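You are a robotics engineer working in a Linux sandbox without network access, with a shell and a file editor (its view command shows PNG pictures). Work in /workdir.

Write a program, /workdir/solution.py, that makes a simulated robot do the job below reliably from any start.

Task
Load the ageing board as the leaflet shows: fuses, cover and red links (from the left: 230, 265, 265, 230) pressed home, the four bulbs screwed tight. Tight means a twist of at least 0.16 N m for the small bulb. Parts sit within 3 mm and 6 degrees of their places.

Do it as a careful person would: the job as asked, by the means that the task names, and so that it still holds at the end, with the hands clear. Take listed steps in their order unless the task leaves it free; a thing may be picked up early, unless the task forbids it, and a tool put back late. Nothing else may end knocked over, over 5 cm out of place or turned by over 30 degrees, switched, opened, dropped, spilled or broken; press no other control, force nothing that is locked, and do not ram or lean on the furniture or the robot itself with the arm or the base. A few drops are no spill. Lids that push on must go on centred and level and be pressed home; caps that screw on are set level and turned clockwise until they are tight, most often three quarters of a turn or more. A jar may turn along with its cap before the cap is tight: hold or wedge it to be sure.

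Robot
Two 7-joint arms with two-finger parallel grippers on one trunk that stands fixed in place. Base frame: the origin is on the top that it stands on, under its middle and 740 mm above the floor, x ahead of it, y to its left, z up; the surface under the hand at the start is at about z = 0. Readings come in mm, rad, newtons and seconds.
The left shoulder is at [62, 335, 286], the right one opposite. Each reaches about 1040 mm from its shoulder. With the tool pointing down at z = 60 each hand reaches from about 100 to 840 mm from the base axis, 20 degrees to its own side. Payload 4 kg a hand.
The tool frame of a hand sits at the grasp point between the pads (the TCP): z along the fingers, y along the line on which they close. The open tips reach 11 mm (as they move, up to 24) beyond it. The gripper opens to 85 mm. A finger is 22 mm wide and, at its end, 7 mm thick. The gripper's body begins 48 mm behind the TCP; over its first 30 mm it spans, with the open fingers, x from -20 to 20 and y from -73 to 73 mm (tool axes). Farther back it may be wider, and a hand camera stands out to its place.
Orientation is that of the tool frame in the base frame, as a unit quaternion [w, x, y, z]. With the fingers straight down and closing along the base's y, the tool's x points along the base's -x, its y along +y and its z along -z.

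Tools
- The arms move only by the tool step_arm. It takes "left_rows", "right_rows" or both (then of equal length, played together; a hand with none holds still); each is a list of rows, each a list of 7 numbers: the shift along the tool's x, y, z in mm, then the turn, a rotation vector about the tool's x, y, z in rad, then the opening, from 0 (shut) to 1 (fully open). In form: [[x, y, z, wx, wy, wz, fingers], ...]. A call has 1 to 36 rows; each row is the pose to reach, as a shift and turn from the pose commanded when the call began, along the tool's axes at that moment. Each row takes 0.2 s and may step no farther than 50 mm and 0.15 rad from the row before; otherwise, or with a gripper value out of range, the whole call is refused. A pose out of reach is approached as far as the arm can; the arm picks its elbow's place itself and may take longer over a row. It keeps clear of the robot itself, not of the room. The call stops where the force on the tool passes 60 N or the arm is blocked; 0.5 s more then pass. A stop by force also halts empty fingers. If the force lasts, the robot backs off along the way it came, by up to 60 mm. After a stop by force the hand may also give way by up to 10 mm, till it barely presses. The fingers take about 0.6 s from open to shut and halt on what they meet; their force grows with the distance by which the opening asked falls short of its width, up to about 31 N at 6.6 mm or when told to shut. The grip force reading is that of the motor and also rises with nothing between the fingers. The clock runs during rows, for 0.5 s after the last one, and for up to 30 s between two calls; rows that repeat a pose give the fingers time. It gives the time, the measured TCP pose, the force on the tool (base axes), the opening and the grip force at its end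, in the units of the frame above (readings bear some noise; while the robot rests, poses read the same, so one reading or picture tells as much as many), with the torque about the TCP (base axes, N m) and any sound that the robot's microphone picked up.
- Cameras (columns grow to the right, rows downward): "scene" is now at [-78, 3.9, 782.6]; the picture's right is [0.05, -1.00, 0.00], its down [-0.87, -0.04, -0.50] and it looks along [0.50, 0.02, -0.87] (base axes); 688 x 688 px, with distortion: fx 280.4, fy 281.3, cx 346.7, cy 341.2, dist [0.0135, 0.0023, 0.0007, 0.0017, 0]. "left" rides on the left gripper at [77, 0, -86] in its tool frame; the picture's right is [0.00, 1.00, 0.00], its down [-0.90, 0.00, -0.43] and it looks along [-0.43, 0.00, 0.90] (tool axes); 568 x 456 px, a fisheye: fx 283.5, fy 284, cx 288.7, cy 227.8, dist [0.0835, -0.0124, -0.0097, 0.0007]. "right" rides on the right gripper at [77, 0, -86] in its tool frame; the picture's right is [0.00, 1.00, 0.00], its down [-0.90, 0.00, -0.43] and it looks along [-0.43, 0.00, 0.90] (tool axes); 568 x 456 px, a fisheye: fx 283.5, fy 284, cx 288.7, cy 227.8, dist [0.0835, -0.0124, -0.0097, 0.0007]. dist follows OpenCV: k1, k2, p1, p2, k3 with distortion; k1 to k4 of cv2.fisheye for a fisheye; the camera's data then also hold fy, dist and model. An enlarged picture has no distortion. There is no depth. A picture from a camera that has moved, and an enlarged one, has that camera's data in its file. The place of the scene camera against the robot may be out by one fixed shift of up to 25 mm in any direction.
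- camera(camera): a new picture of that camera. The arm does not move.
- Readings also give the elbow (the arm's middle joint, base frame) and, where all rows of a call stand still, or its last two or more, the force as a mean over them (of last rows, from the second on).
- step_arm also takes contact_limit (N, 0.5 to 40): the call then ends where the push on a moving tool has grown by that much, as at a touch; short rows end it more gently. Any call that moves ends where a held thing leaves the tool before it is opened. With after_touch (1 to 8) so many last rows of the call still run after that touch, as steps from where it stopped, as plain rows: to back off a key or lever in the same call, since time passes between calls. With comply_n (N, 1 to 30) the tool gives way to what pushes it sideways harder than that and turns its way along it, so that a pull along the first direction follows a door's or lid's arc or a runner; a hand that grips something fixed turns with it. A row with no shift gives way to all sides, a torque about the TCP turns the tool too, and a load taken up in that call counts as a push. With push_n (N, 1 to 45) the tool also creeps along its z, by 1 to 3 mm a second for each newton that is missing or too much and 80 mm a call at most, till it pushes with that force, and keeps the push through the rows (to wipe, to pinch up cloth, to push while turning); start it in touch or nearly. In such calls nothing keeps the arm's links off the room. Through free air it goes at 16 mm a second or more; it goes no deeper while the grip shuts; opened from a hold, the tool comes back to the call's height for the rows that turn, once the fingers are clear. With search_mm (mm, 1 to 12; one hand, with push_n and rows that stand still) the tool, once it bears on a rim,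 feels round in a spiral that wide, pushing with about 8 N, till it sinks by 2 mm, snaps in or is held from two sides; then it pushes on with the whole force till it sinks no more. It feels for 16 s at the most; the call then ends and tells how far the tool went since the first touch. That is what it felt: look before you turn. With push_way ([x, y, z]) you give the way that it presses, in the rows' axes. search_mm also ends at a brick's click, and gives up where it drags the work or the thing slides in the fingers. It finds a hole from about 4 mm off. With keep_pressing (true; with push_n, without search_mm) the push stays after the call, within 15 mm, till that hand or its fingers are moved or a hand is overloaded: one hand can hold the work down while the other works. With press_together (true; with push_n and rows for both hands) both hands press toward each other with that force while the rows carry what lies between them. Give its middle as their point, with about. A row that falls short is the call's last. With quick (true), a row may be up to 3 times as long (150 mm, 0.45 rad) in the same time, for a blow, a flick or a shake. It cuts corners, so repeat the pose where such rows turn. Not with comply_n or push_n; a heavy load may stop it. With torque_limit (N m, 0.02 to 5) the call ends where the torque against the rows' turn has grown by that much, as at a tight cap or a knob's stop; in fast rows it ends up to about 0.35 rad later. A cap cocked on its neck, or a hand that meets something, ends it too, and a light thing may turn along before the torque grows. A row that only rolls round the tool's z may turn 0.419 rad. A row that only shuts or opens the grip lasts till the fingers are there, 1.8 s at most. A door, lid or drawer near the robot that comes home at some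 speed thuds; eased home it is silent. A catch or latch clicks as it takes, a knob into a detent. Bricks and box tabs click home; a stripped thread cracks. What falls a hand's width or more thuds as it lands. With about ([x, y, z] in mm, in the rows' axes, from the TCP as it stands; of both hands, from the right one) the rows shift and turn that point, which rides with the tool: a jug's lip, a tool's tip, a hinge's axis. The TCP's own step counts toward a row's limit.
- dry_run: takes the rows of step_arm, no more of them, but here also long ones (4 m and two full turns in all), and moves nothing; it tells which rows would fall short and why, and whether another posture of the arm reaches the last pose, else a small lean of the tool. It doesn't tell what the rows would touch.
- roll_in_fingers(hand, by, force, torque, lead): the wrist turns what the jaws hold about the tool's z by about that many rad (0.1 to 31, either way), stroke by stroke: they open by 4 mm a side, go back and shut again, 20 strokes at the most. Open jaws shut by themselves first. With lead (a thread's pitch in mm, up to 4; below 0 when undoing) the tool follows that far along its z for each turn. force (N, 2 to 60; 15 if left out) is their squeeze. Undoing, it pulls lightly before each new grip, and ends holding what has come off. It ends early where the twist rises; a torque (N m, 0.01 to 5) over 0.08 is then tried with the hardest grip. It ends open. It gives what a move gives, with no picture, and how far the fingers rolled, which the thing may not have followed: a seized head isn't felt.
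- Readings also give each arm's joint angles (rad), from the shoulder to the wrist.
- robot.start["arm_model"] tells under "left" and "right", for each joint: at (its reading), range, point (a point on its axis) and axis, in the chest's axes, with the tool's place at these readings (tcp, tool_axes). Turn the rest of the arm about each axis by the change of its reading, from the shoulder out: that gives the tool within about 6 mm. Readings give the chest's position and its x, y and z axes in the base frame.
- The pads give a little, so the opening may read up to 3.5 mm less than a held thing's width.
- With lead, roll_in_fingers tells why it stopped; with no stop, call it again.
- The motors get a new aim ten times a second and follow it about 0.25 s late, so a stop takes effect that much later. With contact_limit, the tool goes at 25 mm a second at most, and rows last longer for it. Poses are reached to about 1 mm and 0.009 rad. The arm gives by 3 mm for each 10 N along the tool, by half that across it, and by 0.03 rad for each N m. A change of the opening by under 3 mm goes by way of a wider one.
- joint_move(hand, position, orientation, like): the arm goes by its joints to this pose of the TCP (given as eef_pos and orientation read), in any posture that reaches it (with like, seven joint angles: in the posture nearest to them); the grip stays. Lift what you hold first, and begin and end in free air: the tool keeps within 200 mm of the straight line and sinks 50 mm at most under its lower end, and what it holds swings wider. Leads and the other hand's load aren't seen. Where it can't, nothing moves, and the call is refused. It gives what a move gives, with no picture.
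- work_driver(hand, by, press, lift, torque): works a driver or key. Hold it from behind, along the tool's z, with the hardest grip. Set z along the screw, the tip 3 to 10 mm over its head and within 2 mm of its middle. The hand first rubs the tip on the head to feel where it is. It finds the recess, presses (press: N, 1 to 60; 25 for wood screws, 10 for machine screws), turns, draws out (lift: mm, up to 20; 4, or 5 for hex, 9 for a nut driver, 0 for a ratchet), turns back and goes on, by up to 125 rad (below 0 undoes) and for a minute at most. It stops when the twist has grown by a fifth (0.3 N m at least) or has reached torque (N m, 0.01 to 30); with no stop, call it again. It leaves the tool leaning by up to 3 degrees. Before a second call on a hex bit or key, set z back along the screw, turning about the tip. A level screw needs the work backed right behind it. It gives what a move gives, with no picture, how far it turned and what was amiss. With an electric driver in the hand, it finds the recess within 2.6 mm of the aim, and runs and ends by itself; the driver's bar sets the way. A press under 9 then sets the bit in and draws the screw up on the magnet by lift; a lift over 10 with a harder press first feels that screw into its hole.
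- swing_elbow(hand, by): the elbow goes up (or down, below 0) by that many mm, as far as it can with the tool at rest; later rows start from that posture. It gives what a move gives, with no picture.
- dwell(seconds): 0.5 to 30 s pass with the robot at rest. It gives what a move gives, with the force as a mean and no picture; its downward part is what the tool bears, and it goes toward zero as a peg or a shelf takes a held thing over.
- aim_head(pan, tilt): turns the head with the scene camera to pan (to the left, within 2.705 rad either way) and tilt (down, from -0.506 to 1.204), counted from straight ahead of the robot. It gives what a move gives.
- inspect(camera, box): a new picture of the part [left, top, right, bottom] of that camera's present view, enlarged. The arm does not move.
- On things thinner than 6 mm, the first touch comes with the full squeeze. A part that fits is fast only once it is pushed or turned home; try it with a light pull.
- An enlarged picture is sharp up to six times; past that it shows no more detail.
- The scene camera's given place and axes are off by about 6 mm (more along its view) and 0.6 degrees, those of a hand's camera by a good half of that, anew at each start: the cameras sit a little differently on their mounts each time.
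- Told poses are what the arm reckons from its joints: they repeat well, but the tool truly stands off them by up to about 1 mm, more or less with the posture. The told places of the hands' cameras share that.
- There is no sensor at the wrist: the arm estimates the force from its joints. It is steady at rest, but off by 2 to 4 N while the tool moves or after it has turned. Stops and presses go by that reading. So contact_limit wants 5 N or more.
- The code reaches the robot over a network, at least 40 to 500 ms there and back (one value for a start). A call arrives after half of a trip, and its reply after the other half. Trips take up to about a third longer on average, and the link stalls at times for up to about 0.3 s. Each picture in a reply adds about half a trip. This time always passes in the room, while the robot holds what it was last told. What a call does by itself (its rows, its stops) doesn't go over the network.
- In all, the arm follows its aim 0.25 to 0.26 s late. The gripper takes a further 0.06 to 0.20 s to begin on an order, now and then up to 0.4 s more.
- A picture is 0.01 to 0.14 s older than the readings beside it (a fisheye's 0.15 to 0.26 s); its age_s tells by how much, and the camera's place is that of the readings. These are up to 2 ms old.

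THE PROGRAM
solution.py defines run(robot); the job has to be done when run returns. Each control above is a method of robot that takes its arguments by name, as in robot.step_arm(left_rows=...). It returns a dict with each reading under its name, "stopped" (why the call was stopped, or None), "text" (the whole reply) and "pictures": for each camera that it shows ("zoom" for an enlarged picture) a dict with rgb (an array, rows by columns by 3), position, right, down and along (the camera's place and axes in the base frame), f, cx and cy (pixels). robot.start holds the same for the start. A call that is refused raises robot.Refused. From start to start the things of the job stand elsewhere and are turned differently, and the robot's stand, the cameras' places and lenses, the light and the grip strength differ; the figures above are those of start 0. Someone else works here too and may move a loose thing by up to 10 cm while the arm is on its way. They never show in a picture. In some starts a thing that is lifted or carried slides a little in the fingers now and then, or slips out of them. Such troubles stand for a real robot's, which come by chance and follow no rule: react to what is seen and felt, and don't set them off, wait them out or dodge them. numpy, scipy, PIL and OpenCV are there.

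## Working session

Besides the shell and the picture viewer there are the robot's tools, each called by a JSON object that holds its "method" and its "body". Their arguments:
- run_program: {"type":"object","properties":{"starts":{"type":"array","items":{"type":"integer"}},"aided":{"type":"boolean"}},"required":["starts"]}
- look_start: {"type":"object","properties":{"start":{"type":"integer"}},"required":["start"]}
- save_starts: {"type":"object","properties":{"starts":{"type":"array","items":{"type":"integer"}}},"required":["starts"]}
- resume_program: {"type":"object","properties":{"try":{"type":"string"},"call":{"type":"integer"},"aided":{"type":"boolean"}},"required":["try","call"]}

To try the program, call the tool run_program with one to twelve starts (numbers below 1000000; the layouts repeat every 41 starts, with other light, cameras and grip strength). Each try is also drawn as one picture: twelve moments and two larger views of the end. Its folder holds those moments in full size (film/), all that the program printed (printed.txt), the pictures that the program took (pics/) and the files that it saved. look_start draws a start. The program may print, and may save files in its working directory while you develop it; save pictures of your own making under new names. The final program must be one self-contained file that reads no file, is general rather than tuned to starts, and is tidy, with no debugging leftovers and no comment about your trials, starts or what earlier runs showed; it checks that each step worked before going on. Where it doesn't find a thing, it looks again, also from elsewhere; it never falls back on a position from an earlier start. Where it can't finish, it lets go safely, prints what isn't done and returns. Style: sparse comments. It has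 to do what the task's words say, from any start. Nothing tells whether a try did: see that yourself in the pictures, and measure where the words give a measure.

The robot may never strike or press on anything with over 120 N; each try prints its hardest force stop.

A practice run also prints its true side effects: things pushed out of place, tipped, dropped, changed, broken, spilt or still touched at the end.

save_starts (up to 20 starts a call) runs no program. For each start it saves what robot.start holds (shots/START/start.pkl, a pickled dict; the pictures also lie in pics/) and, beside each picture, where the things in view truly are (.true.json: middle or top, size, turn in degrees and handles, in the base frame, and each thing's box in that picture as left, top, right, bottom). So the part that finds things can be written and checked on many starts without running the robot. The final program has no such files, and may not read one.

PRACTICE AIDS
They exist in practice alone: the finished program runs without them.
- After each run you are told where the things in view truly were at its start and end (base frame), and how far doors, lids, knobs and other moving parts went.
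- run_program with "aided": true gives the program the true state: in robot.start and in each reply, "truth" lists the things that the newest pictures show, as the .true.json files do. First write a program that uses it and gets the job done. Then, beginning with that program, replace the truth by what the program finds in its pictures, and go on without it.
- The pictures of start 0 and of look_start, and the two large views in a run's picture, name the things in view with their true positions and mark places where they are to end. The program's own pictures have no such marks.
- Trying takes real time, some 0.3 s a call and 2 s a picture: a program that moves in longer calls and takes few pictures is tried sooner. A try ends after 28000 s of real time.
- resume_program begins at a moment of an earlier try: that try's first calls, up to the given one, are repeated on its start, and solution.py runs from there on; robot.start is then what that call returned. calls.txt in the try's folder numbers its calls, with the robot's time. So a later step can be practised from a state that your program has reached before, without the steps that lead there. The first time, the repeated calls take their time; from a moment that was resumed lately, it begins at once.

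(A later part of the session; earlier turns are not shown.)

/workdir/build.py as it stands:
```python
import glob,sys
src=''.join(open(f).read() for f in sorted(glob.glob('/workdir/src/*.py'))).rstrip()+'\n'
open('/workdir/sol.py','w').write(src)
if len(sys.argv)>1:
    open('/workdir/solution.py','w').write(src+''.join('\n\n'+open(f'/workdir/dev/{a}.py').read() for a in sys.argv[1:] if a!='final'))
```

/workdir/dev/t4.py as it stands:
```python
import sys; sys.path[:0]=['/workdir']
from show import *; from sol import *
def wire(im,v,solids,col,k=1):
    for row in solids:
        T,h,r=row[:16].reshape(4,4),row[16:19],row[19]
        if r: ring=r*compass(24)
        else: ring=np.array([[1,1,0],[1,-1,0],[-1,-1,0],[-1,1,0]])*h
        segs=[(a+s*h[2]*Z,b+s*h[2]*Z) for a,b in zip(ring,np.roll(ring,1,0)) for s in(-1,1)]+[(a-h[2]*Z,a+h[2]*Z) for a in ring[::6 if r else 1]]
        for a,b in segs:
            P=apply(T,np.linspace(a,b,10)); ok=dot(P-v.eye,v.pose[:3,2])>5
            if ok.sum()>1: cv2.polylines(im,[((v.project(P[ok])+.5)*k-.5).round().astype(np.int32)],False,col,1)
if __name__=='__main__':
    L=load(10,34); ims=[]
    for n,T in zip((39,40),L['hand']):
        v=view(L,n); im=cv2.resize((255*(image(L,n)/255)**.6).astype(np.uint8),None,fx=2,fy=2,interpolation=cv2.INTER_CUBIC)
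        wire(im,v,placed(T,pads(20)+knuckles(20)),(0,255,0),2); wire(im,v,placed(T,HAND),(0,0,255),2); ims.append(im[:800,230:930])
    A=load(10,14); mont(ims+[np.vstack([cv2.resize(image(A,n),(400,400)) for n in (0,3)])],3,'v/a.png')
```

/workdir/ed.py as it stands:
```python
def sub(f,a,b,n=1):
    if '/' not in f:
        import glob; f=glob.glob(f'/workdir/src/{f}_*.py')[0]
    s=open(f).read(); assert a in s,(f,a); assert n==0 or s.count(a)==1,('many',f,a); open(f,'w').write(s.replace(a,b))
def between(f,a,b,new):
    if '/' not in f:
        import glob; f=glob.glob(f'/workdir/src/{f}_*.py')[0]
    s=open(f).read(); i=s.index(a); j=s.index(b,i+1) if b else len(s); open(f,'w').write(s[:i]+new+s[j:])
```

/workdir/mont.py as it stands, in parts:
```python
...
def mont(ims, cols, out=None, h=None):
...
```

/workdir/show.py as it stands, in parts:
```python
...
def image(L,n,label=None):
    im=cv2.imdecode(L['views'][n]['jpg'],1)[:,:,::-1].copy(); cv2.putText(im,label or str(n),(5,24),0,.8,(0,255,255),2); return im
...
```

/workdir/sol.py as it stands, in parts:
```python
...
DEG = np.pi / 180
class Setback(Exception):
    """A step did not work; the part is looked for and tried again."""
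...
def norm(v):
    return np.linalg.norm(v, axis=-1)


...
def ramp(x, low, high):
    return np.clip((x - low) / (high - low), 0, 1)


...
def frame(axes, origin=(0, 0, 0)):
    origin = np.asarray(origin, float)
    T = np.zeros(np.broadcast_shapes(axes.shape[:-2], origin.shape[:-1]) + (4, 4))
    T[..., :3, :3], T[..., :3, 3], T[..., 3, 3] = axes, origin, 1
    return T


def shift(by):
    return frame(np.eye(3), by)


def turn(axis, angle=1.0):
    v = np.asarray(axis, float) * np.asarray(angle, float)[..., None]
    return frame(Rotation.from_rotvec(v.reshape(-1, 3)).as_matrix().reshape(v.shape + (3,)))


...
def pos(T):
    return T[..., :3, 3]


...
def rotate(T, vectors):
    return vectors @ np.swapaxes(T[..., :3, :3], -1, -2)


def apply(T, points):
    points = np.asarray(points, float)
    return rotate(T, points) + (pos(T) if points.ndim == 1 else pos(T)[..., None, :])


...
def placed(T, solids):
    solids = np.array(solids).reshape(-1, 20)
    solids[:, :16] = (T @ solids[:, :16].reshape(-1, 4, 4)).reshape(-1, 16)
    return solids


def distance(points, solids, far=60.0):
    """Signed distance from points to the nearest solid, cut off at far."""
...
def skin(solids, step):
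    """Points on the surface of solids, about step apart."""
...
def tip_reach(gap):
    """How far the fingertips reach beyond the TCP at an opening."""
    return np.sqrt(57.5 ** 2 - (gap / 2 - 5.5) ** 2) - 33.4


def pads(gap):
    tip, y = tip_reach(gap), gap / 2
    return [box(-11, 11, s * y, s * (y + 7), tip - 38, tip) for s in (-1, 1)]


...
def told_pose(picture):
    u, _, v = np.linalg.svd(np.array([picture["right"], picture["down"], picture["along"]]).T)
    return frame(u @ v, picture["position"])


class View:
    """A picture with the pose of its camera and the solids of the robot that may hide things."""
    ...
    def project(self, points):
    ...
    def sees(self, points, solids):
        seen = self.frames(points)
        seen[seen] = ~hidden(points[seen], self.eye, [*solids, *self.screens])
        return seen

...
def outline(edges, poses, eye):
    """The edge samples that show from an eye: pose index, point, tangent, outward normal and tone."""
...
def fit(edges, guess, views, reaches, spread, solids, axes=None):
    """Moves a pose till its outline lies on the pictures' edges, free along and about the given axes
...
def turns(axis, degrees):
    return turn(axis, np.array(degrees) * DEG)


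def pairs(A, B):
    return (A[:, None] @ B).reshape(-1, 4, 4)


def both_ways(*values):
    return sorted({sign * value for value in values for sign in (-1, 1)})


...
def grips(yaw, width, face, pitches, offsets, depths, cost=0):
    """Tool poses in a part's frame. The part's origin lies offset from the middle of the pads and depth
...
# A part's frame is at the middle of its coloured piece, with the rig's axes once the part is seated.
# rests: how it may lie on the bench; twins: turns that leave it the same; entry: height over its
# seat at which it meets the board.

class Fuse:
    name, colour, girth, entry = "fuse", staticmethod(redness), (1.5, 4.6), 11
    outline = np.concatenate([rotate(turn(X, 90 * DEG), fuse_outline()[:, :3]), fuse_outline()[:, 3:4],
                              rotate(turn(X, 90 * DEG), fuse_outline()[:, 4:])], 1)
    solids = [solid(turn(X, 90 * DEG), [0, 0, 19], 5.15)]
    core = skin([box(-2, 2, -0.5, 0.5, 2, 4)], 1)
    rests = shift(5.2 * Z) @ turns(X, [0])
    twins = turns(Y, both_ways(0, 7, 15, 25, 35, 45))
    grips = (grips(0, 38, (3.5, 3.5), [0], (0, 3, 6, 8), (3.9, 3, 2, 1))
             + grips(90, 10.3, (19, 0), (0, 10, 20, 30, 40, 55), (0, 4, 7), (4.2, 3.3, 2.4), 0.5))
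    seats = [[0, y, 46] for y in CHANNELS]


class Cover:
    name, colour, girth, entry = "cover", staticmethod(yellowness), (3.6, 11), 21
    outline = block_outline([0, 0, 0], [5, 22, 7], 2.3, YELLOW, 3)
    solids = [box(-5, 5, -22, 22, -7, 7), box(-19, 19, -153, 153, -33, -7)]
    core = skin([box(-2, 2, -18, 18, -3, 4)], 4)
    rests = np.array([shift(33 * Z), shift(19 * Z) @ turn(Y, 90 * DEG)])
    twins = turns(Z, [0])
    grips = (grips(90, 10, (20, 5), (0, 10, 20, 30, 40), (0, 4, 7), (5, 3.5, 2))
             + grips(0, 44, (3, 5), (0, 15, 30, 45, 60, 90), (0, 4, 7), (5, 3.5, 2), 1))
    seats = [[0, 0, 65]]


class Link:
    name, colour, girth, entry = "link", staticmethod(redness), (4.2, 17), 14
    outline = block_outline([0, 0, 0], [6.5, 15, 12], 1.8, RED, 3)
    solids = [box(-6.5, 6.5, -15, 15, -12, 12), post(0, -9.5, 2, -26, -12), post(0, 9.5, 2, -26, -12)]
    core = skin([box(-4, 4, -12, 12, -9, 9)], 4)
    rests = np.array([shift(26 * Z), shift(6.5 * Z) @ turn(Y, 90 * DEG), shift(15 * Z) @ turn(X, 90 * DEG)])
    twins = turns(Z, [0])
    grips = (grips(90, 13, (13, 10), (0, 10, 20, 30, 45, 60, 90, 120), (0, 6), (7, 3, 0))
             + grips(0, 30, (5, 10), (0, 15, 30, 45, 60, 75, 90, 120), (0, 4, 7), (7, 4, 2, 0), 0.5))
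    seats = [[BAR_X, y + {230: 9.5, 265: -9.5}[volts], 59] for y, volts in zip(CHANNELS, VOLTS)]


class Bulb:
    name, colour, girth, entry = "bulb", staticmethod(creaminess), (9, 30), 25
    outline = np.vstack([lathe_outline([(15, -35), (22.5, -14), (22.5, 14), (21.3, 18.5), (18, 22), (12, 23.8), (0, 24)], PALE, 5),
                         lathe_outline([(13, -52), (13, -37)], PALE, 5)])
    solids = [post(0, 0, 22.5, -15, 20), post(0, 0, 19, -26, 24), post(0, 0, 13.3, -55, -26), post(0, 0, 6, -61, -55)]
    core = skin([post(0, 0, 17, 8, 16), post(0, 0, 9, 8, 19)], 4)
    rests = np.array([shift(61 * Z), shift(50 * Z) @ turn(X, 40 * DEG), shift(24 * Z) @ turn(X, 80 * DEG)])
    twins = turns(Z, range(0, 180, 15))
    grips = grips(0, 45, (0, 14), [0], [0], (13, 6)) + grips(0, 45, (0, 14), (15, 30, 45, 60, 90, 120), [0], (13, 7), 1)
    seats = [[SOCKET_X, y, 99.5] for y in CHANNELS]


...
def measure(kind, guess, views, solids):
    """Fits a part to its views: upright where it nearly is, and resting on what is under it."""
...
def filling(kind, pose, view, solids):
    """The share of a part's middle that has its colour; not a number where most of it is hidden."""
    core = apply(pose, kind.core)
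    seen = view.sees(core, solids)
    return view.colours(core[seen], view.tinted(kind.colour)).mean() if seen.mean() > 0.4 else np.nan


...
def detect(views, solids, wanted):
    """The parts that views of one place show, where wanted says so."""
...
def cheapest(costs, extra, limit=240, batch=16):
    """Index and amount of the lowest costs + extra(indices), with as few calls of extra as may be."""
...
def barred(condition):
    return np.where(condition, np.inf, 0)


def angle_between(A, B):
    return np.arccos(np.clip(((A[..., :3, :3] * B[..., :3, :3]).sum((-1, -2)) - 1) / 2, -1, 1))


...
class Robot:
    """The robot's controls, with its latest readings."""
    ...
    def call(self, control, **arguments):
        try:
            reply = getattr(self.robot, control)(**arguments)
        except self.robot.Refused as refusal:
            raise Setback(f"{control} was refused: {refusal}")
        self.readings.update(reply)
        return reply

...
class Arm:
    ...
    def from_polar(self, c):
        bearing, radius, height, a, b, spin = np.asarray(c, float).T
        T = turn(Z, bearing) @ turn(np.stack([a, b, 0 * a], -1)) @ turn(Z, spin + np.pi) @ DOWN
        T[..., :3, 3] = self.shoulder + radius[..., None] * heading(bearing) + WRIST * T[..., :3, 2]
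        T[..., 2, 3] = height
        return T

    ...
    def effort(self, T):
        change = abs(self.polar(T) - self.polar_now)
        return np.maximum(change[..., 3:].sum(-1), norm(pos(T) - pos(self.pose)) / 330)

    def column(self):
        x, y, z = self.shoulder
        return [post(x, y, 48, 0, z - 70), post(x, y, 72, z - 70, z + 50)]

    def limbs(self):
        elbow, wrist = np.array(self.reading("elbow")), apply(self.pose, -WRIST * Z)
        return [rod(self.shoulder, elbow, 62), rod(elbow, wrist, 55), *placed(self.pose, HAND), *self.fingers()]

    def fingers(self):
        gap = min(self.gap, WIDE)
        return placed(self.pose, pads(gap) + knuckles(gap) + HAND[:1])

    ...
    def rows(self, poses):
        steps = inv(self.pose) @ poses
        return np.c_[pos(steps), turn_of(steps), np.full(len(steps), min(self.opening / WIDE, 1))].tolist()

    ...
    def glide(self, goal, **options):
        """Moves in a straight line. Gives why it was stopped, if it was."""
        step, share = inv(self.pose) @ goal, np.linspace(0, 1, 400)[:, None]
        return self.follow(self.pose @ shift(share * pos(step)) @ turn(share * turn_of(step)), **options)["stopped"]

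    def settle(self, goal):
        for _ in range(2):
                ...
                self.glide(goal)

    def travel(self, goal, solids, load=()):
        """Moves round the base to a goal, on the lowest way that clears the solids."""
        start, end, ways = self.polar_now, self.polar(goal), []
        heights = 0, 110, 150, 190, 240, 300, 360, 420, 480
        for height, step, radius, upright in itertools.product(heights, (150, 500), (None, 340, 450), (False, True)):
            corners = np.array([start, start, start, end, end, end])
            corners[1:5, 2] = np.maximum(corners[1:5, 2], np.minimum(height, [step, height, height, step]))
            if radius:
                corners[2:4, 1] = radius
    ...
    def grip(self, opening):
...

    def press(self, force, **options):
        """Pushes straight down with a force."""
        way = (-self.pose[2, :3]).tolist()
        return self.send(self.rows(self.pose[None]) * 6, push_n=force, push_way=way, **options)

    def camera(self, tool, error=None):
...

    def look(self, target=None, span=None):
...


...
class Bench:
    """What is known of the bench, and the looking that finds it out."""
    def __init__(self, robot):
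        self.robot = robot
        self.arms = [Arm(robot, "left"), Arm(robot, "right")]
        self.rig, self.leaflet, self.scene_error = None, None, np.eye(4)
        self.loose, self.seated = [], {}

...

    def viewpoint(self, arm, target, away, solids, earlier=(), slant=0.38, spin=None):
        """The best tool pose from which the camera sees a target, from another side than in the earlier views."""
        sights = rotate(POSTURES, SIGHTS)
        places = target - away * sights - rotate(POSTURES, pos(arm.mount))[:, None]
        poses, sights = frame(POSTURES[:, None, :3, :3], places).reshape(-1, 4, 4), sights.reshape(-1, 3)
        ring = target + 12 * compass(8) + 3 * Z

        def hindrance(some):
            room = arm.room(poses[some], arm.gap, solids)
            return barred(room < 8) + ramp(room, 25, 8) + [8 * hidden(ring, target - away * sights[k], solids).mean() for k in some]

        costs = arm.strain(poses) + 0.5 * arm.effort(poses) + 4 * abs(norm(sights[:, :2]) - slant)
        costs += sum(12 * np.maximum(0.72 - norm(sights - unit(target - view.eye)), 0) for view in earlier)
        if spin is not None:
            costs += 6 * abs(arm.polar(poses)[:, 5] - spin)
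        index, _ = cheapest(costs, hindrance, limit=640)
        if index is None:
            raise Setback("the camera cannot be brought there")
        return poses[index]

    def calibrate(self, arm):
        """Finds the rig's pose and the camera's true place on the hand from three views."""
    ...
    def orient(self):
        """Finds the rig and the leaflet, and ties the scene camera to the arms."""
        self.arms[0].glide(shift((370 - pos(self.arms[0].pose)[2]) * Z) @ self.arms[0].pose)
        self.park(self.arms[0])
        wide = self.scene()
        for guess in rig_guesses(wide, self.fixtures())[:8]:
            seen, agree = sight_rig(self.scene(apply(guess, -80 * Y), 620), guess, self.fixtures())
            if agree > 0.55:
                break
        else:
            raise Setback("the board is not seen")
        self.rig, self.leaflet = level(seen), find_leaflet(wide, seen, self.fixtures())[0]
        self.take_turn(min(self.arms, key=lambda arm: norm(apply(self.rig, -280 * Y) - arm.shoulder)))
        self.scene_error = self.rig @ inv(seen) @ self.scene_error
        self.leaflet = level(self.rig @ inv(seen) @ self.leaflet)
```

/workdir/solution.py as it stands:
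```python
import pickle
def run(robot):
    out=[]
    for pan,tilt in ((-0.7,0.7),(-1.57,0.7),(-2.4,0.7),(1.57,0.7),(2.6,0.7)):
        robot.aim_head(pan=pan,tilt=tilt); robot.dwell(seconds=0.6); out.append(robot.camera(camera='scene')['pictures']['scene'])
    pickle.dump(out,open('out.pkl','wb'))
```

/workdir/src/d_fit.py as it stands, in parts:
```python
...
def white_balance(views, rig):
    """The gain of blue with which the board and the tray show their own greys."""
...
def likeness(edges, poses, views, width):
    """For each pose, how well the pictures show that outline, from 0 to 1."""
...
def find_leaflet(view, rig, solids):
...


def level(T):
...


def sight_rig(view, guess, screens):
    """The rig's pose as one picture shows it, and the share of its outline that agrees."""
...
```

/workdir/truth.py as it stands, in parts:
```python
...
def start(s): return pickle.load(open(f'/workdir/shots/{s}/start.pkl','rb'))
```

```bash
cd /workdir && python3 - <<'E'
from ed import *
between('g',"        self.rig, self.leaflet, self.scene_error =","    def viewpoint",'''        self.active, self.rig, self.leaflet = self.arms[1], None, None
        self.scene_error, self.scene_blue = np.eye(4), 1
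        self.loose, self.seated, self.unseen = [], [], []

    def fixtures(self):
        solids = [*MAST, *self.arms[0].column(), *self.arms[1].column()]
        for pose, shape in ((self.rig, RIG + SURROUNDS), (self.leaflet, LEAFLET)):
            if pose is not None:
                solids.extend(placed(pose, shape))
        return solids + [s for part in self.seated for s in part.solids]

    def solids(self, arm=None, but=None):
        parts = [s for part in self.loose if part is not but for s in part.solids]
        return self.fixtures() + parts + [s for other in self.arms if arm and other is not arm for s in other.limbs()]

    def park(self, arm):
        rests = arm.from_polar([[bearing * arm.side, 450, 370, 0, 0, 0] for bearing in np.linspace(0.3, 2.1, 19)])
        if self.rig is not None:
            rests = rests[np.minimum.accumulate(distance(pos(rests), placed(self.rig, SIDE_WALL), 200)) > 150]
        if norm(pos(rests[-1]) - pos(arm.pose)) > 60:
            arm.travel(rests[-1], self.solids(arm))

    def take_turn(self, arm):
        """Clears the bench for one arm, and makes its camera fit to measure with."""
        self.park(next(other for other in self.arms if other is not arm))
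        self.active = arm
        if not arm.calibrated:
            self.calibrate(arm)

    def scene(self, target=None, span=None):
        lens = self.robot.start["pictures"]["scene"]
        picture = self.robot.picture("scene", View(lens, self.scene_error @ told_pose(lens), []), target, span)
        return View(picture, self.scene_error @ told_pose(picture), [s for arm in self.arms for s in arm.limbs()], self.scene_blue)

''')
between('g',"            seen, agree = sight_rig(self.scene(",None,'''            view = self.scene(apply(guess, -80 * Y), 620)
            seen, agree = sight_rig(view, guess, self.fixtures())
            if agree > 0.55:
                break
        else:
            raise Setback("the board is not seen")
        self.scene_blue = white_balance([view], seen)
        self.rig, self.leaflet = level(seen), find_leaflet(wide, seen, self.fixtures())[0]
        self.take_turn(min(self.arms, key=lambda arm: norm(apply(self.rig, -280 * Y) - arm.shoulder)))
        self.scene_error = self.rig @ inv(seen) @ self.scene_error
        self.leaflet = level(self.rig @ inv(seen) @ self.leaflet)

    def record(self, views, around=None):
        """Brings the list of loose parts up to date with views of one place. Gives the parts found."""
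        def wanted(point):
            on_bench = (abs(apply(inv(self.rig), point)[:2]) < [410, 600]).all()
            return on_bench and (around is None or norm((point - around)[:2]) < 140)

        found = detect(views, self.fixtures(), wanted)
        solids = self.fixtures() + [s for part in found for s in part.solids]
        for old in self.loose[:]:
            same = [part for part in found if part.kind is old.kind and distance(pos(old.pose), part.solids) < 3]
            if same and not same[0].sure and (old.sure or old.agree > same[0].agree):
                found.remove(same[0])
            elif same or any(filling(old.kind, old.pose, view, solids) < 0.15 for view in views):
                self.loose.remove(old)
        self.loose += found
        return found

    def inspect(self, point, away, span, earlier=(), slant=0.38, but=None):
        """A view of a point from a hand, by the arm that is better placed."""
        first, second = sorted(self.arms, key=lambda arm: abs(norm((point - arm.shoulder)[:2]) - 430) - 130 * (arm is self.active))
        for arm in (first, second):
            try:
                pose = self.viewpoint(arm, point, away, self.solids(but=but), earlier, slant)
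                break
            except Setback:
                if arm is second:
                    raise
        self.take_turn(arm)
        arm.travel(pose, self.solids(arm))
        arm.grip(WIDE)
        return arm.look(point, span)

    def examine(self, part):
        """Measures a part and its neighbours from two sides, or three where doubt is left."""
        point, views = pos(part.pose), []
        for slant in (0.38, 0.38, 0.2):
            views.append(self.inspect(point, 225, 250, views, slant, part))
            if len(views) > 1:
                self.loose = [other for other in self.loose if other is not part]
                found = [other for other in self.record(views, point) if other.kind is part.kind]
                part = min(found, key=lambda other: norm(pos(other.pose) - point), default=part)
                if part.sure and part.agree > 0.8:
                    return

    def survey(self):
        """Looks over the whole bench with the scene camera."""
        for arm in self.arms:
            self.park(arm)
        leaflet, agree = find_leaflet(self.scene(), self.rig, self.fixtures()[:7])
        if agree[0] > 0.5:
            self.leaflet = level(leaflet)
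        self.unseen = self.ground()
        for x, y in itertools.product((-110, 110), (-300, 20, 340)):
            self.sweep(self.scene(apply(self.rig, [x, y, 0]), 500))

    def ground(self):
        points = apply(self.rig, np.mgrid[-330:331:30, -510:481:30, 9:42:32].reshape(3, -1).T)
        free = distance(points, self.fixtures()).reshape(-1, 2) > 2
        return points[np.c_[free[:, 0], free[:, 1] & ~free[:, 0]].ravel()]

    def sweep(self, view):
        self.record([view])
        self.unseen = self.unseen[~view.sees(self.unseen, self.solids())]

    def hunt(self, enough, looks):
        """Looks with the hands' cameras where most is still unseen, till enough() holds."""
        for _ in range(looks):
            if enough():
                return
            if not len(self.unseen):
                self.unseen = self.ground()
            spot = self.unseen[(ramp(norm(self.unseen[:, None] - self.unseen), 170, 60)).sum(1).argmax()]
            self.unseen = self.unseen[norm(self.unseen - spot) > 70]
            try:
                self.sweep(self.inspect(spot + 30 * Z, 290, 380, slant=0))
            except Setback as why:
                print(f"could not look at {spot.round()}: {why}")


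''')
sub('g',"from another side than in the earlier views.\"\"\"\n","from another side than in the earlier views.\"\"\"\n")
sub('g',"arm.room(poses[some], arm.gap, solids)","arm.room(poses[some], WIDE, solids)")
sub('e',"shift(50 * Z) @ turn(X, 40 * DEG), shift(24 * Z) @ turn(X, 80 * DEG)])","shift(22.5 * Z) @ turn(X, 90 * DEG), shift(50 * Z) @ turn(X, 40 * DEG)])")
sub('f',"self.rows(self.pose[None]) * 6","self.rows(self.pose[None]) * 8")
open('src/h_plan.py','w').write('''# ---------------------------------------------------------------- choosing grips

STANDOFF = 36
Move = collections.namedtuple("Move", "cost arm grip pick place")


def above(T, height):
    return shift(height * Z) @ T


def rough_costs(arm, kind, poses, solids):
    """Cost of each grip at each pose of a part, judged by the arm's strain and the fingertips alone."""
    tools = pairs(poses, np.array([grip.tool for grip in kind.grips]))
    tips = apply(poses, np.vstack([grip.tips for grip in kind.grips])).reshape(len(tools), -1, 3)
    free = tools[:, 2, 2] < -0.35
    free[free] = distance(tips[free], solids, 2).min(1) > 0.6
    costs = barred(~free)
    if free.any():
        costs[free] = arm.strain(tools[free]) + 0.15 * arm.effort(tools[free])
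    return costs.reshape(len(poses), -1)


def crowding(arm, tool, width, solids):
    """Cost of what is near the hand at a grip and on its way there, and the opening to come with."""
    way = np.array([tool, above(tool, 3), above(tool, 32), *(tool @ shift(-STANDOFF * k * Z) for k in (0.3, 0.6, 1))])
    strain, shut = arm.strain(way), arm.room(way[:2], width, solids, far=4)
    best = np.inf, width
    for cost, slack in ((0, 16), (0.7, 10), (2, 6)) if width else ((0, 0),):
        if cost < best[0] and shut.min() > 0.4 and np.isfinite(strain.max()):
            room = arm.room(way, width + slack, solids, far=4)
            cost += barred(room.min() < 0.4) + 2.5 * ramp(min(room[1:].min(), shut[1]), 3.4, 0) + 0.5 * (strain.max() - strain[0])
            best = min(best, (cost, width + slack))
    return best


def best_move(arm, kind, stations, solids):
    """The grip that serves best at both stations, each given as poses of the part and their rough costs."""
    least, chosen = sum(costs.min(0) for _, costs in stations), {}

    def choose(grip, poses, costs):
        return cheapest(costs, lambda some: crowding(arm, poses[some[0]] @ grip.tool, grip.width, solids)[0], 8, 1)

    def extra(some):
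        g, total = some[0], 0
        for poses, costs in stations:
            index, cost = choose(kind.grips[g], poses, costs[:, g])
            if index is None:
                return np.inf
            chosen.setdefault(g, []).append(poses[index])
            total += cost
        return total - least[g]

    g, cost = cheapest(least + [grip.cost for grip in kind.grips], extra, batch=1)
    return Move(cost, arm, None, None, None) if g is None else Move(cost, arm, kind.grips[g], *chosen[g])


def plan(arms, part, seats, stages, solids):
    """The best move of a part to a seat, or else to a stage from which it can be seated.
    The first arm is preferred. Gives the move and whether it ends at a seat."""
    def station(arm, poses):
        return poses, rough_costs(arm, kind, poses, solids)

    def best(goals):
        moves = [best_move(arm, kind, (station(arm, part.pose @ kind.twins), goal), solids) for arm, goal in zip(arms, goals)]
        return min(moves, key=lambda move: move.cost - 0.7 * (move.arm is arms[0]))

    kind = part.kind
    at_seats = [station(arm, pairs(seats, kind.twins)) for arm in arms]
    direct = best(at_seats)
    if direct.cost < 8 or not len(stages):
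        return direct, True
    at_stages, own = [station(arm, stages) for arm in arms], [grip.cost for grip in kind.grips]
    onward = np.min([(stage + seat.min(0) + own).min(1) for (_, stage), (_, seat) in zip(at_stages, at_seats)], 0)
    onward += norm(pos(stages) - pos(part.pose)) / 600
    staged = best([(poses, costs + onward[:, None]) for poses, costs in at_stages])
    return (direct, True) if direct.cost < staged.cost + 3 else (staged, False)


def pressing_tools(kind):
    """Poses, in a part's frame, at which the shut fingertips bear on its top."""
    leans = np.vstack([turns(axis, both_ways(0, 8, 16, 25, 35, 45)) for axis in (X, Y)])
    tools = pairs(turns(Z, range(0, 360, 90)) @ DOWN, leans)
    tips = np.array([[x, y, tip_reach(0)] for x in (-8, 8) for y in (-4, 4)])
    corners = rotate(tools, tips)
    lowest = corners[..., 2:] < corners[..., 2:].min(1, keepdims=True) + 0.1
    top = skin(kind.solids, 1)[:, 2].max()
    return shift(top * Z - (corners * lowest).sum(1) / lowest.sum(1)) @ tools


''')
open('src/i_job.py','w').write('''# ---------------------------------------------------------------- the job

class Job(Bench):
    def __init__(self, robot):
        super().__init__(robot)
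        self.held, self.hold, self.troubles = None, None, []

    def vacant(self, kind):
        taken = [apply(inv(self.rig), pos(part.pose)) for part in self.seated if part.kind is kind]
        return [seat for seat in kind.seats if all(norm(seat - other) > 15 for other in taken)]

    def stages(self, part):
        """Poses on free parts of the mat at which a part may be put down."""
        things = [s for s in self.solids(but=part) if s[11] > 0]
        spots = apply(self.rig, np.mgrid[-270:271:60, -390:421:60, 0:1].reshape(3, -1).T)
        spots = spots[distance(spots + Z, things, 99) > 50]
        poses = pairs(pairs(shift(spots), turns(Z, range(0, 360, 45))), part.kind.rests[:2])
        points = apply(poses, skin(part.kind.solids, 20))
        return poses[(distance(points, things).min(1) > 25) & (distance(points * [1, 1, 0] - 25 * Z, placed(self.rig, BENCH)).max(1) < -20)]

    def sight_board(self, view, rig, solids):
        """The rig's pose as a hand sees it from close by."""
        rig, agree = fit(RIG_OUTLINE, rig, [view], (3, 2, 1.2, 0.8), (2, 2, 0.3, 0.001, 0.001, 0.01), solids)
        if not agree[0] > 0.4:
            raise Setback("the board is not seen where it was")
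        return rig

    def pick(self, part, move):
        arm, kind, others = move.arm, part.kind, self.solids(but=part)
        self.take_turn(arm)
        tool = move.pick @ move.grip.tool
        arm.grip(max(crowding(arm, tool, move.grip.width, others)[1], move.grip.width + 6))
        arm.travel(tool @ shift(-STANDOFF * Z), self.solids(arm))
        view = arm.look(pos(part.pose), 130)
        pose, agree = fit(kind.outline, part.pose, [view], (4, 2, 1), (2, 2, 0, 0, 0, 0.05), others)
        part.sure = False
        if not agree[0] > 0.4 or filling(kind, pose, view, others) < 0.5 or norm(pos(pose) - pos(part.pose)) > 6:
            raise Setback("it is not where it was")
        part.pose = pose @ inv(part.pose) @ move.pick
        tool = part.pose @ move.grip.tool
        arm.settle(tool @ shift(-STANDOFF * Z))
        if arm.lower(tool, 15) > 3:
            raise Setback("the fingers met something")
        arm.settle(tool)
        arm.grip(0)
        if not -1.5 < arm.gap - 0.98 * move.grip.width < 2.5:
            arm.grip(max(arm.gap, move.grip.width) + 6)
            raise Setback("the grip is not right")
        self.loose.remove(part)
        self.held, self.hold = part, shift(pos(inv(arm.pose) @ tool) * [1, 0, 1]) @ inv(move.grip.tool)
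        if arm.glide(above(arm.pose, 32)):
            raise Setback("it does not come free")

    def carry(self, arm, goal):
        load = skin(placed(self.hold, self.held.kind.solids), 7)
        arm.travel(goal @ inv(self.hold), self.solids(arm), load)

    def sight_hold(self, arm):
        """Measures how the part sits in the fingers. Gives the view."""
        kind, guess = self.held.kind, arm.pose @ self.hold
        view = arm.look(pos(guess) - 12 * Z, 190)
        x, z, pitch = np.mgrid[-10:11, -6:13:2, -30:31:5].reshape(3, -1)
        slides = arm.pose @ shift(pos(self.hold) + np.c_[x, 0 * x, z]) @ turns(Y, pitch) @ frame(self.hold[:3, :3])
        slid = slides[(likeness(kind.outline, slides, [view], 1) - 0.002 * norm(np.c_[x, z, pitch / 3])).argmax()]
        (pose, agree), (other, rival) = (fit(kind.outline, start, [view], (2.5, 1.5, 0.8), spread, self.solids(), arm.pose) for start, spread in
                                         ((guess, (1, 1, 0.15, 0.002, 0.004, 0.002)), (slid, (2, 1, 2, 0.01, 0.1, 0.01))))
        if rival[0] > agree[0] + 0.1:
            pose, agree = other, rival
        if arm.gap < 5 or not agree[0] > 0.4:
            raise Setback("it is not seen in the fingers")
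        self.hold = inv(arm.pose) @ pose
        # The pads centre the part, so what it seems to be off between them is the camera's error.
        error = shift(-pos(self.hold) * Y)
        arm.mount, self.hold = error @ arm.mount, error @ self.hold
        view.pose = arm.camera(view.tool)
        return view

    def release(self, arm):
        width = arm.gap
        arm.grip(np.clip(crowding(arm, arm.pose, width, self.solids())[1], width + 6, width + 12))
        part, self.held = self.held, None
        part.pose = arm.pose @ self.hold
        self.loose.append(part)
        arm.glide(arm.pose @ shift(-STANDOFF * Z))

    def put_down(self, arm, pose):
        self.carry(arm, above(pose, 30))
        arm.lower(above(pose, -0.5) @ inv(self.hold), 7)
        self.release(arm)

    def set_in(self, arm, seat):
        """Sets the held part into its seat, given in the rig's frame, and lets go of it."""
        kind = self.held.kind
        for _ in range(3):
            self.carry(arm, above(self.rig @ seat, kind.entry + 12))
            view = self.sight_hold(arm)
            rig = self.sight_board(view, self.rig, self.solids() + [*placed(arm.pose @ self.hold, kind.solids)])
            tool = rig @ seat @ inv(self.hold)
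            arm.settle(above(tool, kind.entry + 4))
            short = arm.lower(above(tool, kind.lodge), 8)
            if kind in (Cover, Link) and short > 1:
                arm.press(20, search_mm=3)
                short = pos(arm.pose)[2] - pos(tool)[2]
            if short < 6:
                return self.release(arm)
            arm.glide(above(arm.pose, kind.entry + 12 - kind.lodge - short))
        raise Setback("it does not go in")

    def come_to(self, part, seat, tools, width):
        """Brings a hand near the best of some tool poses at a seat. Gives the arm and the seat's pose
        and the tool's as seen from there."""
        def best(arm):
            costs = arm.strain(poses) + 0.3 * arm.effort(poses) + 2 * (arm is not self.active)
            return arm, *cheapest(costs, lambda some: crowding(arm, poses[some[0]], width, others)[0], batch=1)

        poses, others = self.rig @ seat @ tools, self.solids(but=part)
        arm, index, _ = min(map(best, self.arms), key=lambda choice: choice[2])
        if index is None:
            raise Setback("no hand can get at it")
        self.take_turn(arm)
        arm.grip(crowding(arm, poses[index], width, others)[1])
        arm.travel(above(poses[index], STANDOFF if part.kind is Bulb else 24), self.solids(arm))
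        pose = self.sight_board(arm.look(pos(part.pose), 190), self.rig, self.solids()) @ seat
        return arm, pose, pose @ tools[index]

    def centre(self, fuse, seat):
        """Squares a fuse that lies on its clips between the end stops."""
        tools = pairs(Fuse.twins, np.array([grip.tool for grip in grips(0, 38, (3.5, 3.5), [0], (0, 6), (3, 1))]))
        arm, _, tool = self.come_to(fuse, above(seat, Fuse.lodge), tools, 38)
        arm.lower(tool, 10)
        arm.settle(tool)
        arm.grip(36)
        arm.grip(48)
        arm.glide(above(arm.pose, 26))

    def press_home(self, part, seat):
        arm, pose, tool = self.come_to(part, seat, pressing_tools(part.kind), 0)
        arm.settle(above(tool, 12))
        arm.lower(tool, 8)
        arm.press(26)
        proud = distance(apply(arm.pose, skin(pads(0), 1)), placed(pose, part.kind.solids)).min()
        arm.glide(above(arm.pose, 30))
        if not -3 < proud < 1.3:
            raise Setback("it does not go home")

    def screw(self, bulb, seat):
        tools = Bulb.twins @ Bulb.grips[0].tool
        arm, _, tool = self.come_to(bulb, above(seat, Bulb.lodge), np.vstack([tools, tools @ turn(Z, np.pi)]), 45)
        arm.settle(above(tool, STANDOFF))
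        if arm.lower(tool, 15) > 3:
            raise Setback("the fingers met something")
        arm.settle(tool)
        for _ in range(2):
            reply = self.robot.call("roll_in_fingers", hand=arm.name, by=25, force=20, torque=0.45, lead=3.6)
            tight = "torque asked" in (reply["stopped"] or "")
            if tight:
                break
        arm.opening, sunk = arm.gap, pos(tool)[2] - pos(arm.pose)[2]
        arm.glide(above(arm.pose, 48))
        if not tight or sunk < 5:
            raise Setback("it does not screw in")

    def confirm(self, part, seat):
        """Checks by sight that a part sits in its place."""
        view = self.active.look(pos(self.rig @ seat), 190)
        place, others = self.sight_board(view, self.rig, self.solids()) @ seat, self.solids(but=part)
        pose, agree = fit(part.kind.outline, place, [view], (4, 2, 1), (1, 1, 0.2, 0.005, 0.005, 0.05), others)
        if not agree[0] > 0.5 or norm(pos(pose) - pos(place)) > 2.2 or angle_between(pose, place) > 4 * DEG:
            raise Setback("it does not sit in its place")
        part.pose = self.rig @ seat
        self.loose.remove(part)
        self.seated.append(part)

    def next_part(self, kind):
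        def known():
            return [part for part in self.loose if part.kind is kind]

        def rank(part):
            return sum(norm(pos(part.pose) - place) < 25 for place in self.troubles) // 2, not part.sure, -part.agree

        for _ in range(8):
            if not known():
                self.survey()
                self.hunt(known, 16)
            if not known():
                break
            part = min(known(), key=rank)
            if part.sure:
                return part
            self.examine(part)
        raise Setback("none is found")

    def load_one(self, kind):
        part = self.next_part(kind)
        self.troubles.append(pos(part.pose))
        arms = sorted(self.arms, key=lambda arm: arm is not self.active)
        raised = kind.entry if kind is Fuse else kind.lodge
        seats = above(self.rig @ shift(self.vacant(kind)), raised)
        move, direct = plan(arms, part, seats, self.stages(part), self.solids(but=part))
        if move.grip is None:
            part.sure = False
            raise Setback("no hand can get at it")
        way_in = above(inv(self.rig) @ move.place, -raised)
        self.pick(part, move)
        if not direct:
            return self.put_down(move.arm, move.place)
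        self.set_in(move.arm, way_in)
        seat = shift(pos(way_in))
        if kind is Fuse and move.grip.width < 38:
            self.centre(part, seat)
        (self.screw if kind is Bulb else self.press_home)(part, seat)
        self.confirm(part, seat)

    def recover(self):
        """Leaves the working hand empty and clear after a setback."""
        arm = self.active
        try:
            arm.glide(above(arm.pose, np.clip(170 - pos(arm.pose)[2], 5, 40)))
            if self.held and arm.gap > 5:
                self.put_down(arm, self.held.pose)
        except Setback:
            if self.held and arm.gap > 5:
                arm.lower(above(arm.pose, -pos(arm.pose)[2]), 7)
                self.release(arm)
        if self.held:
            self.held.pose = shift(apply(arm.pose, pos(self.hold)) * [1, 1, 0]) @ self.held.kind.rests[0]
            self.loose, self.held = self.loose + [self.held], None

    def work(self):
        self.orient()
        self.survey()
        self.hunt(lambda: all(sum(part.kind is kind for part in self.loose) >= len(kind.seats) for kind in KINDS), 6)
        for kind in KINDS:
            for _ in range(8 + 4 * len(kind.seats)):
                try:
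                    self.load_one(kind)
                except Setback as why:
                    print(f"{kind.name}: {why}")
                    self.recover()
                if not self.vacant(kind):
                    break
            else:
                return


def run(robot):
    job = Job(Robot(robot))
    try:
        job.work()
        for arm in job.arms:
            job.park(arm)
    except Setback as why:
        print(f"stopped: {why}")
    left = [f"{len(job.vacant(kind))} x {kind.name}" for kind in KINDS if job.vacant(kind)]
    print("not done: " + ", ".join(left) if left else "the board is loaded")
''')
sub('f',"    def travel(self",'''    def lower(self, goal, force):
        """Moves gently till it touches. Gives how far from the goal that was."""
        for limit in (force, force + 3):
            if norm(pos(goal) - pos(self.pose)) > 1.5 and not self.glide(goal, contact_limit=limit):
                break
        return norm(pos(goal) - pos(self.pose))

    def travel(self''')
for k,e in (('(1.5, 4.6), 11','6'),('(3.6, 11), 21','0'),('(4.2, 17), 14','0'),('(9, 30), 25','8.5')): sub('e',k,k+', '+e)
sub('e',"girth, entry =","girth, entry, lodge =",0)
sub('e',"# rests: how it may lie on the bench; twins: turns that leave it the same; entry: height over its\n# seat at which it meets the board.","# rests: how it may lie on the bench; twins: turns that leave it the same; entry and lodge: heights over\n# its seat at which it meets the board and at which it is let go.")
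E
cat /tmp/t5.txt
```

```text
(no output)
```

```bash
cd /workdir && cat dev/t1.py | head -30; sleep 480; cat /tmp/t5.txt
```

```text
import sys,time; sys.path[:0]=['/workdir']
from sol import *; from truth import *; from show import *
class R: start=start(2)
F=Bench(Robot(R)).fixtures()
for r,s in ((9,14),(10,14),(10,6),(10,38),(10,24),(10,12)):
    t=time.time(); print([pos(g)[:2].round().tolist() for g in rig_guesses(view(load(r,s),0),F)[:4]],time.time()-t)
v=view(load(10,12),0); v.pose=turn(Z,.7)@v.pose; g=rig_guesses(v,[])[0]; print(pos(turn(Z,-.7)@g),turn_of(g))
9:2 v5 FALSE bulb 0.70 [ 185. -316.  -27.] at [223. -95.  24.]
9:2 v6 FALSE bulb 0.72 [ 176. -239.   -7.] at [213.  18.  44.]
9:2 v6 FALSE bulb 0.63 [ 174. -333.  -13.] at [199. -95.  51.]
9:2 v6 FALSE bulb 0.82 [ 28.  33. -16.] at [103. 358.  29.]
9:2 v6 FALSE bulb 0.78 [ 182. -131.   -3.] at [210. 117.  60.]
9:2 v7 FALSE bulb 0.73 [ 187. -114.  -12.] at [213. 124.  52.]
9:2 v8 FALSE bulb 0.81 [ 174. -468.  -15.] at [ 204. -241.   46.]
9:2 v24 FALSE fuse 0.82 [101. 100.  47.] at [232. -53.  52.]
9:2 v24 FALSE bulb 0.67 [ 179. -161.    1.] at [211.  74.  67.]
9:2 v24 FALSE bulb 0.63 [ 196. -110.  -14.] at [226. 139.  48.]
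9:2 v24 FALSE bulb 0.63 [ 180. -293.  -18.] at [216. -73.  34.]
9:20 v6 FALSE bulb 0.66 [ 69. -14.  -1.] at [111. 177.  61.]
9:20 v6 FALSE bulb 0.88 [14. 30.  0.] at [ 43. 333.  52.]
9:20 v6 FALSE bulb 0.63 [ 80. -41. -12.] at [107. 273.  52.]
9:20 v6 FALSE bulb 0.70 [ 85. -94.  -8.] at [126.  79.  38.]
9:20 v6 FALSE bulb 0.61 [ 92. -28. -21.] at [132. 145.  27.]
9:20 v7 FALSE bulb 0.63 [ 82. -24.  -5.] at [115. 174.  53.]
9:20 v7 FALSE bulb 0.70 [ 82. -32. -13.] at [109. 281.  50.]
9:20 v7 FALSE bulb 0.65 [ 71. -80.  -6.] at [104. 118.  52.]
9:20 v8 FALSE bulb 0.67 [  82. -166.   -1.] at [125.  24.  61.]
9:20 v8 FALSE bulb 0.66 [  55. -255.   -5.] at [112. -59.  48.]
9:20 v28 FALSE bulb 0.70 [86.  2. -1.] at [124. 205.  55.]
9:20 v28 FALSE bulb 0.72 [ 81. -28.  -6.] at [113. 294.  61.]
10:24 v5 FALSE bulb 0.65 [ 149. -240.   -6.] at [183. -42.  52.]
10:24 v5 FALSE bulb 0.66 [ 155. -311.  -21.] at [ 201. -139.   23.]
10:24 v5 FALSE bulb 0.61 [ 141. -176.   -7.] at [173.   7.  51.]
10:24 v6 FALSE bulb 0.69 [ 144. -242.   -0.] at [179. -44.  57.]
10:24 v6 FALSE bulb 0.70 [ 144. -135.   -6.] at [176.  61.  52.]
10:24 v21 FALSE bulb 0.64 [ -73. -468.   -0.] at [ -29. -280.   61.]
10:25 v6 FALSE bulb 0.81 [ 256. -254.    2.] at [197. -40.  22.]
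10:25 v6 FALSE bulb 0.67 [ 245. -143.   16.] at [179.  62.  52.]
10:25 v30 FALSE bulb 0.69 [ 254. -109.   15.] at [189.  98.  49.]
10:31 v6 FALSE bulb 0.78 [ 204. -154.    3.] at [201.  54.  44.]
10:31 v6 FALSE bulb 0.61 [ 201. -252.    2.] at [187. -61.  56.]
10:31 v6 FALSE bulb 0.65 [206. -47.   2.] at [196. 152.  57.]
10:31 v7 FALSE bulb 0.68 [204. -47.   4.] at [195. 152.  59.]
10:31 v8 FALSE bulb 0.70 [ 208. -292.    2.] at [202. -99.  60.]
10:31 v26 FALSE bulb 0.68 [215.  -8.  10.] at [210. 184.  68.]
10:31 v26 FALSE bulb 0.64 [226. -39. -13.] at [222. 134.  31.]
10:34 v5 FALSE bulb 0.89 [ 224. -303.   -9.] at [ 227. -105.   25.]
bulb 86 mean [-1.12  0.24  0.78  0.93 11.78] sd [3.   2.06 3.88] agree [0.67 0.72 0.74 0.76 0.8 ]
cover 19 mean [-0.97 -0.18  1.42  0.99  9.58] sd [1.28 1.56 2.39] agree [0.93 0.97 1.   1.   1.  ]
fuse 99 mean [-0.24  0.14 -1.11  0.83 11.44] sd [1.63 1.4  3.4 ] agree [0.64 0.67 0.67 0.68 0.69]
link 88 mean [-0.26  0.17  0.26  0.98 11.83] sd [1.9  2.48 2.82] agree [0.79 0.82 0.84 0.85 0.87]
10:24 v25 FALSE fuse 0.62 [-2.  2. -2.] at [  77. -211.   11.]
10:25 v11 MISS cartridge fuse [291.0, -381.0, 10.0]
11:6 v17 MISS cartridge fuse [201.0, 267.0, 11.0]
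11:32 v27 FALSE link 0.86 [-3. -1.  0.] at [-158. -313.   26.]
11:32 v27 MISS red link plug [140.0, -342.0, 19.0]
bulb 44 mean [-0.08 -0.01 -0.18  0.89  2.26] sd [0.65 0.7  0.65] agree [0.67 0.76 0.78 0.79 0.8 ]
cover 11 mean [ 0.1  -0.21  0.    0.98  0.95] sd [0.59 0.45 0.  ] agree [0.9  0.95 0.97 0.99 1.  ]
fuse 42 mean [-0.09  0.04  0.14  0.85  2.22] sd [0.55 0.56 0.32] agree [0.72 0.72 0.73 0.74 0.74]
link 43 mean [-0.29 -0.25 -0.02  0.94  2.32] sd [0.72 0.68 0.31] agree [0.62 0.74 0.76 0.76 0.78]
```

View /workdir/v/a.png

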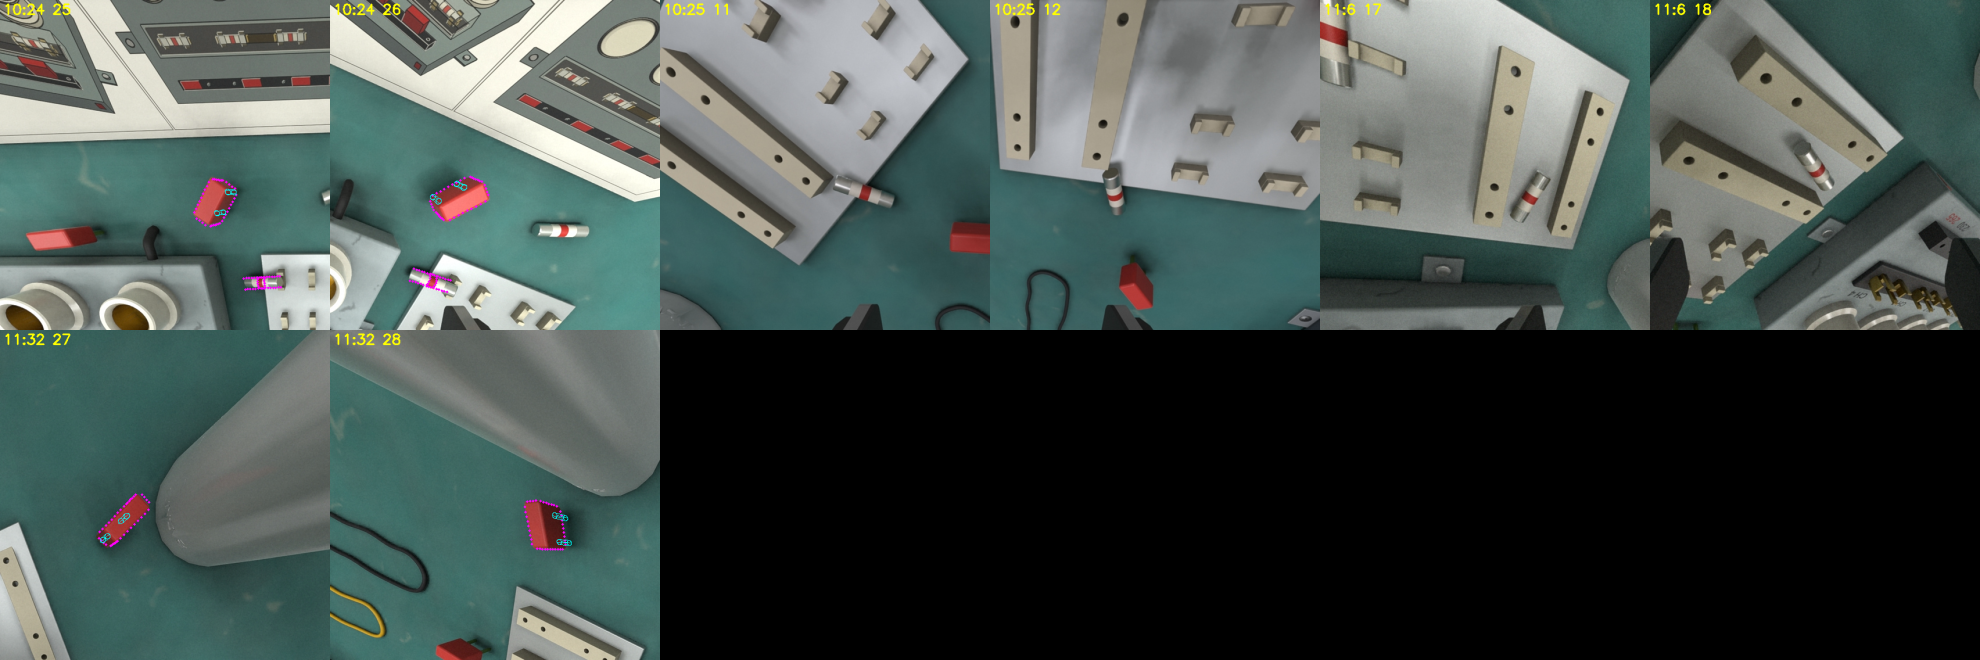

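```bash
cd /workdir && python3 build.py; cat > /tmp/a.py <<'E'
import sys; sys.path[:0]=['/workdir/dev']
from t5 import *
import sol
ims=[]
for a,n in (('10:25',11),('11:6',17),('9:2',13)):
    L=load(*a.split(':')); b=Bench(Robot(R)); b.rig,b.leaflet=L['rig'],L['leaflet']; vs=[view(L,n),view(L,n+1)]
    for v in vs: v.pose=shift(Z)@v.pose
    t=[e[2] for e in L['sets'] if e[1][0]==n][0]
    g=shift(t['centre'])@turn(Z,(t['yaw']+90)*DEG)
    f,ag=fit(Fuse.outline,g,vs,(3,2,1.2),[3,3,3,.1,.1,.1],b.fixtures()); print(t['centre'],pos(f),ag,[filling(Fuse,f,v,b.fixtures()) for v in vs],likeness(Fuse.outline,f[None],vs,.7),measure(Fuse,f,vs,b.fixtures()).agree)
    for v in vs:
        u=v.project(pos(f)).astype(int); im=cv2.resize(image(L,v.n)[u[1]-80:u[1]+80,u[0]-80:u[0]+80],None,fx=2,fy=2)
        for q in (v.project(outline(Fuse.outline,f[None],v.eye)[1])-u+80.25)*2: cv2.circle(im,tuple(q.round().astype(int).tolist()),1,(255,0,255),-1)
        ims.append(im)
mont(ims,6,'v/b.png',320)
E
python3 /tmp/a.py
```

```text
[291.0, -381.0, 10.0] [ 291.33 -381.79   10.35] [0.88 0.6 ] [np.float32(1.0), np.float32(0.893803)] [0.69] 0.3887107558477493
[201.0, 267.0, 11.0] [200.43 266.48  11.63] [0.81 0.88] [np.float32(1.0), np.float32(0.61723506)] [0.79] 0.546759027189442
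[427.0, -132.0, 5.0] [ 426.73 -132.14    4.53] [0.98 0.9 ] [np.float32(1.0), np.float32(1.0)] [0.82] 0.9404761904761905
```

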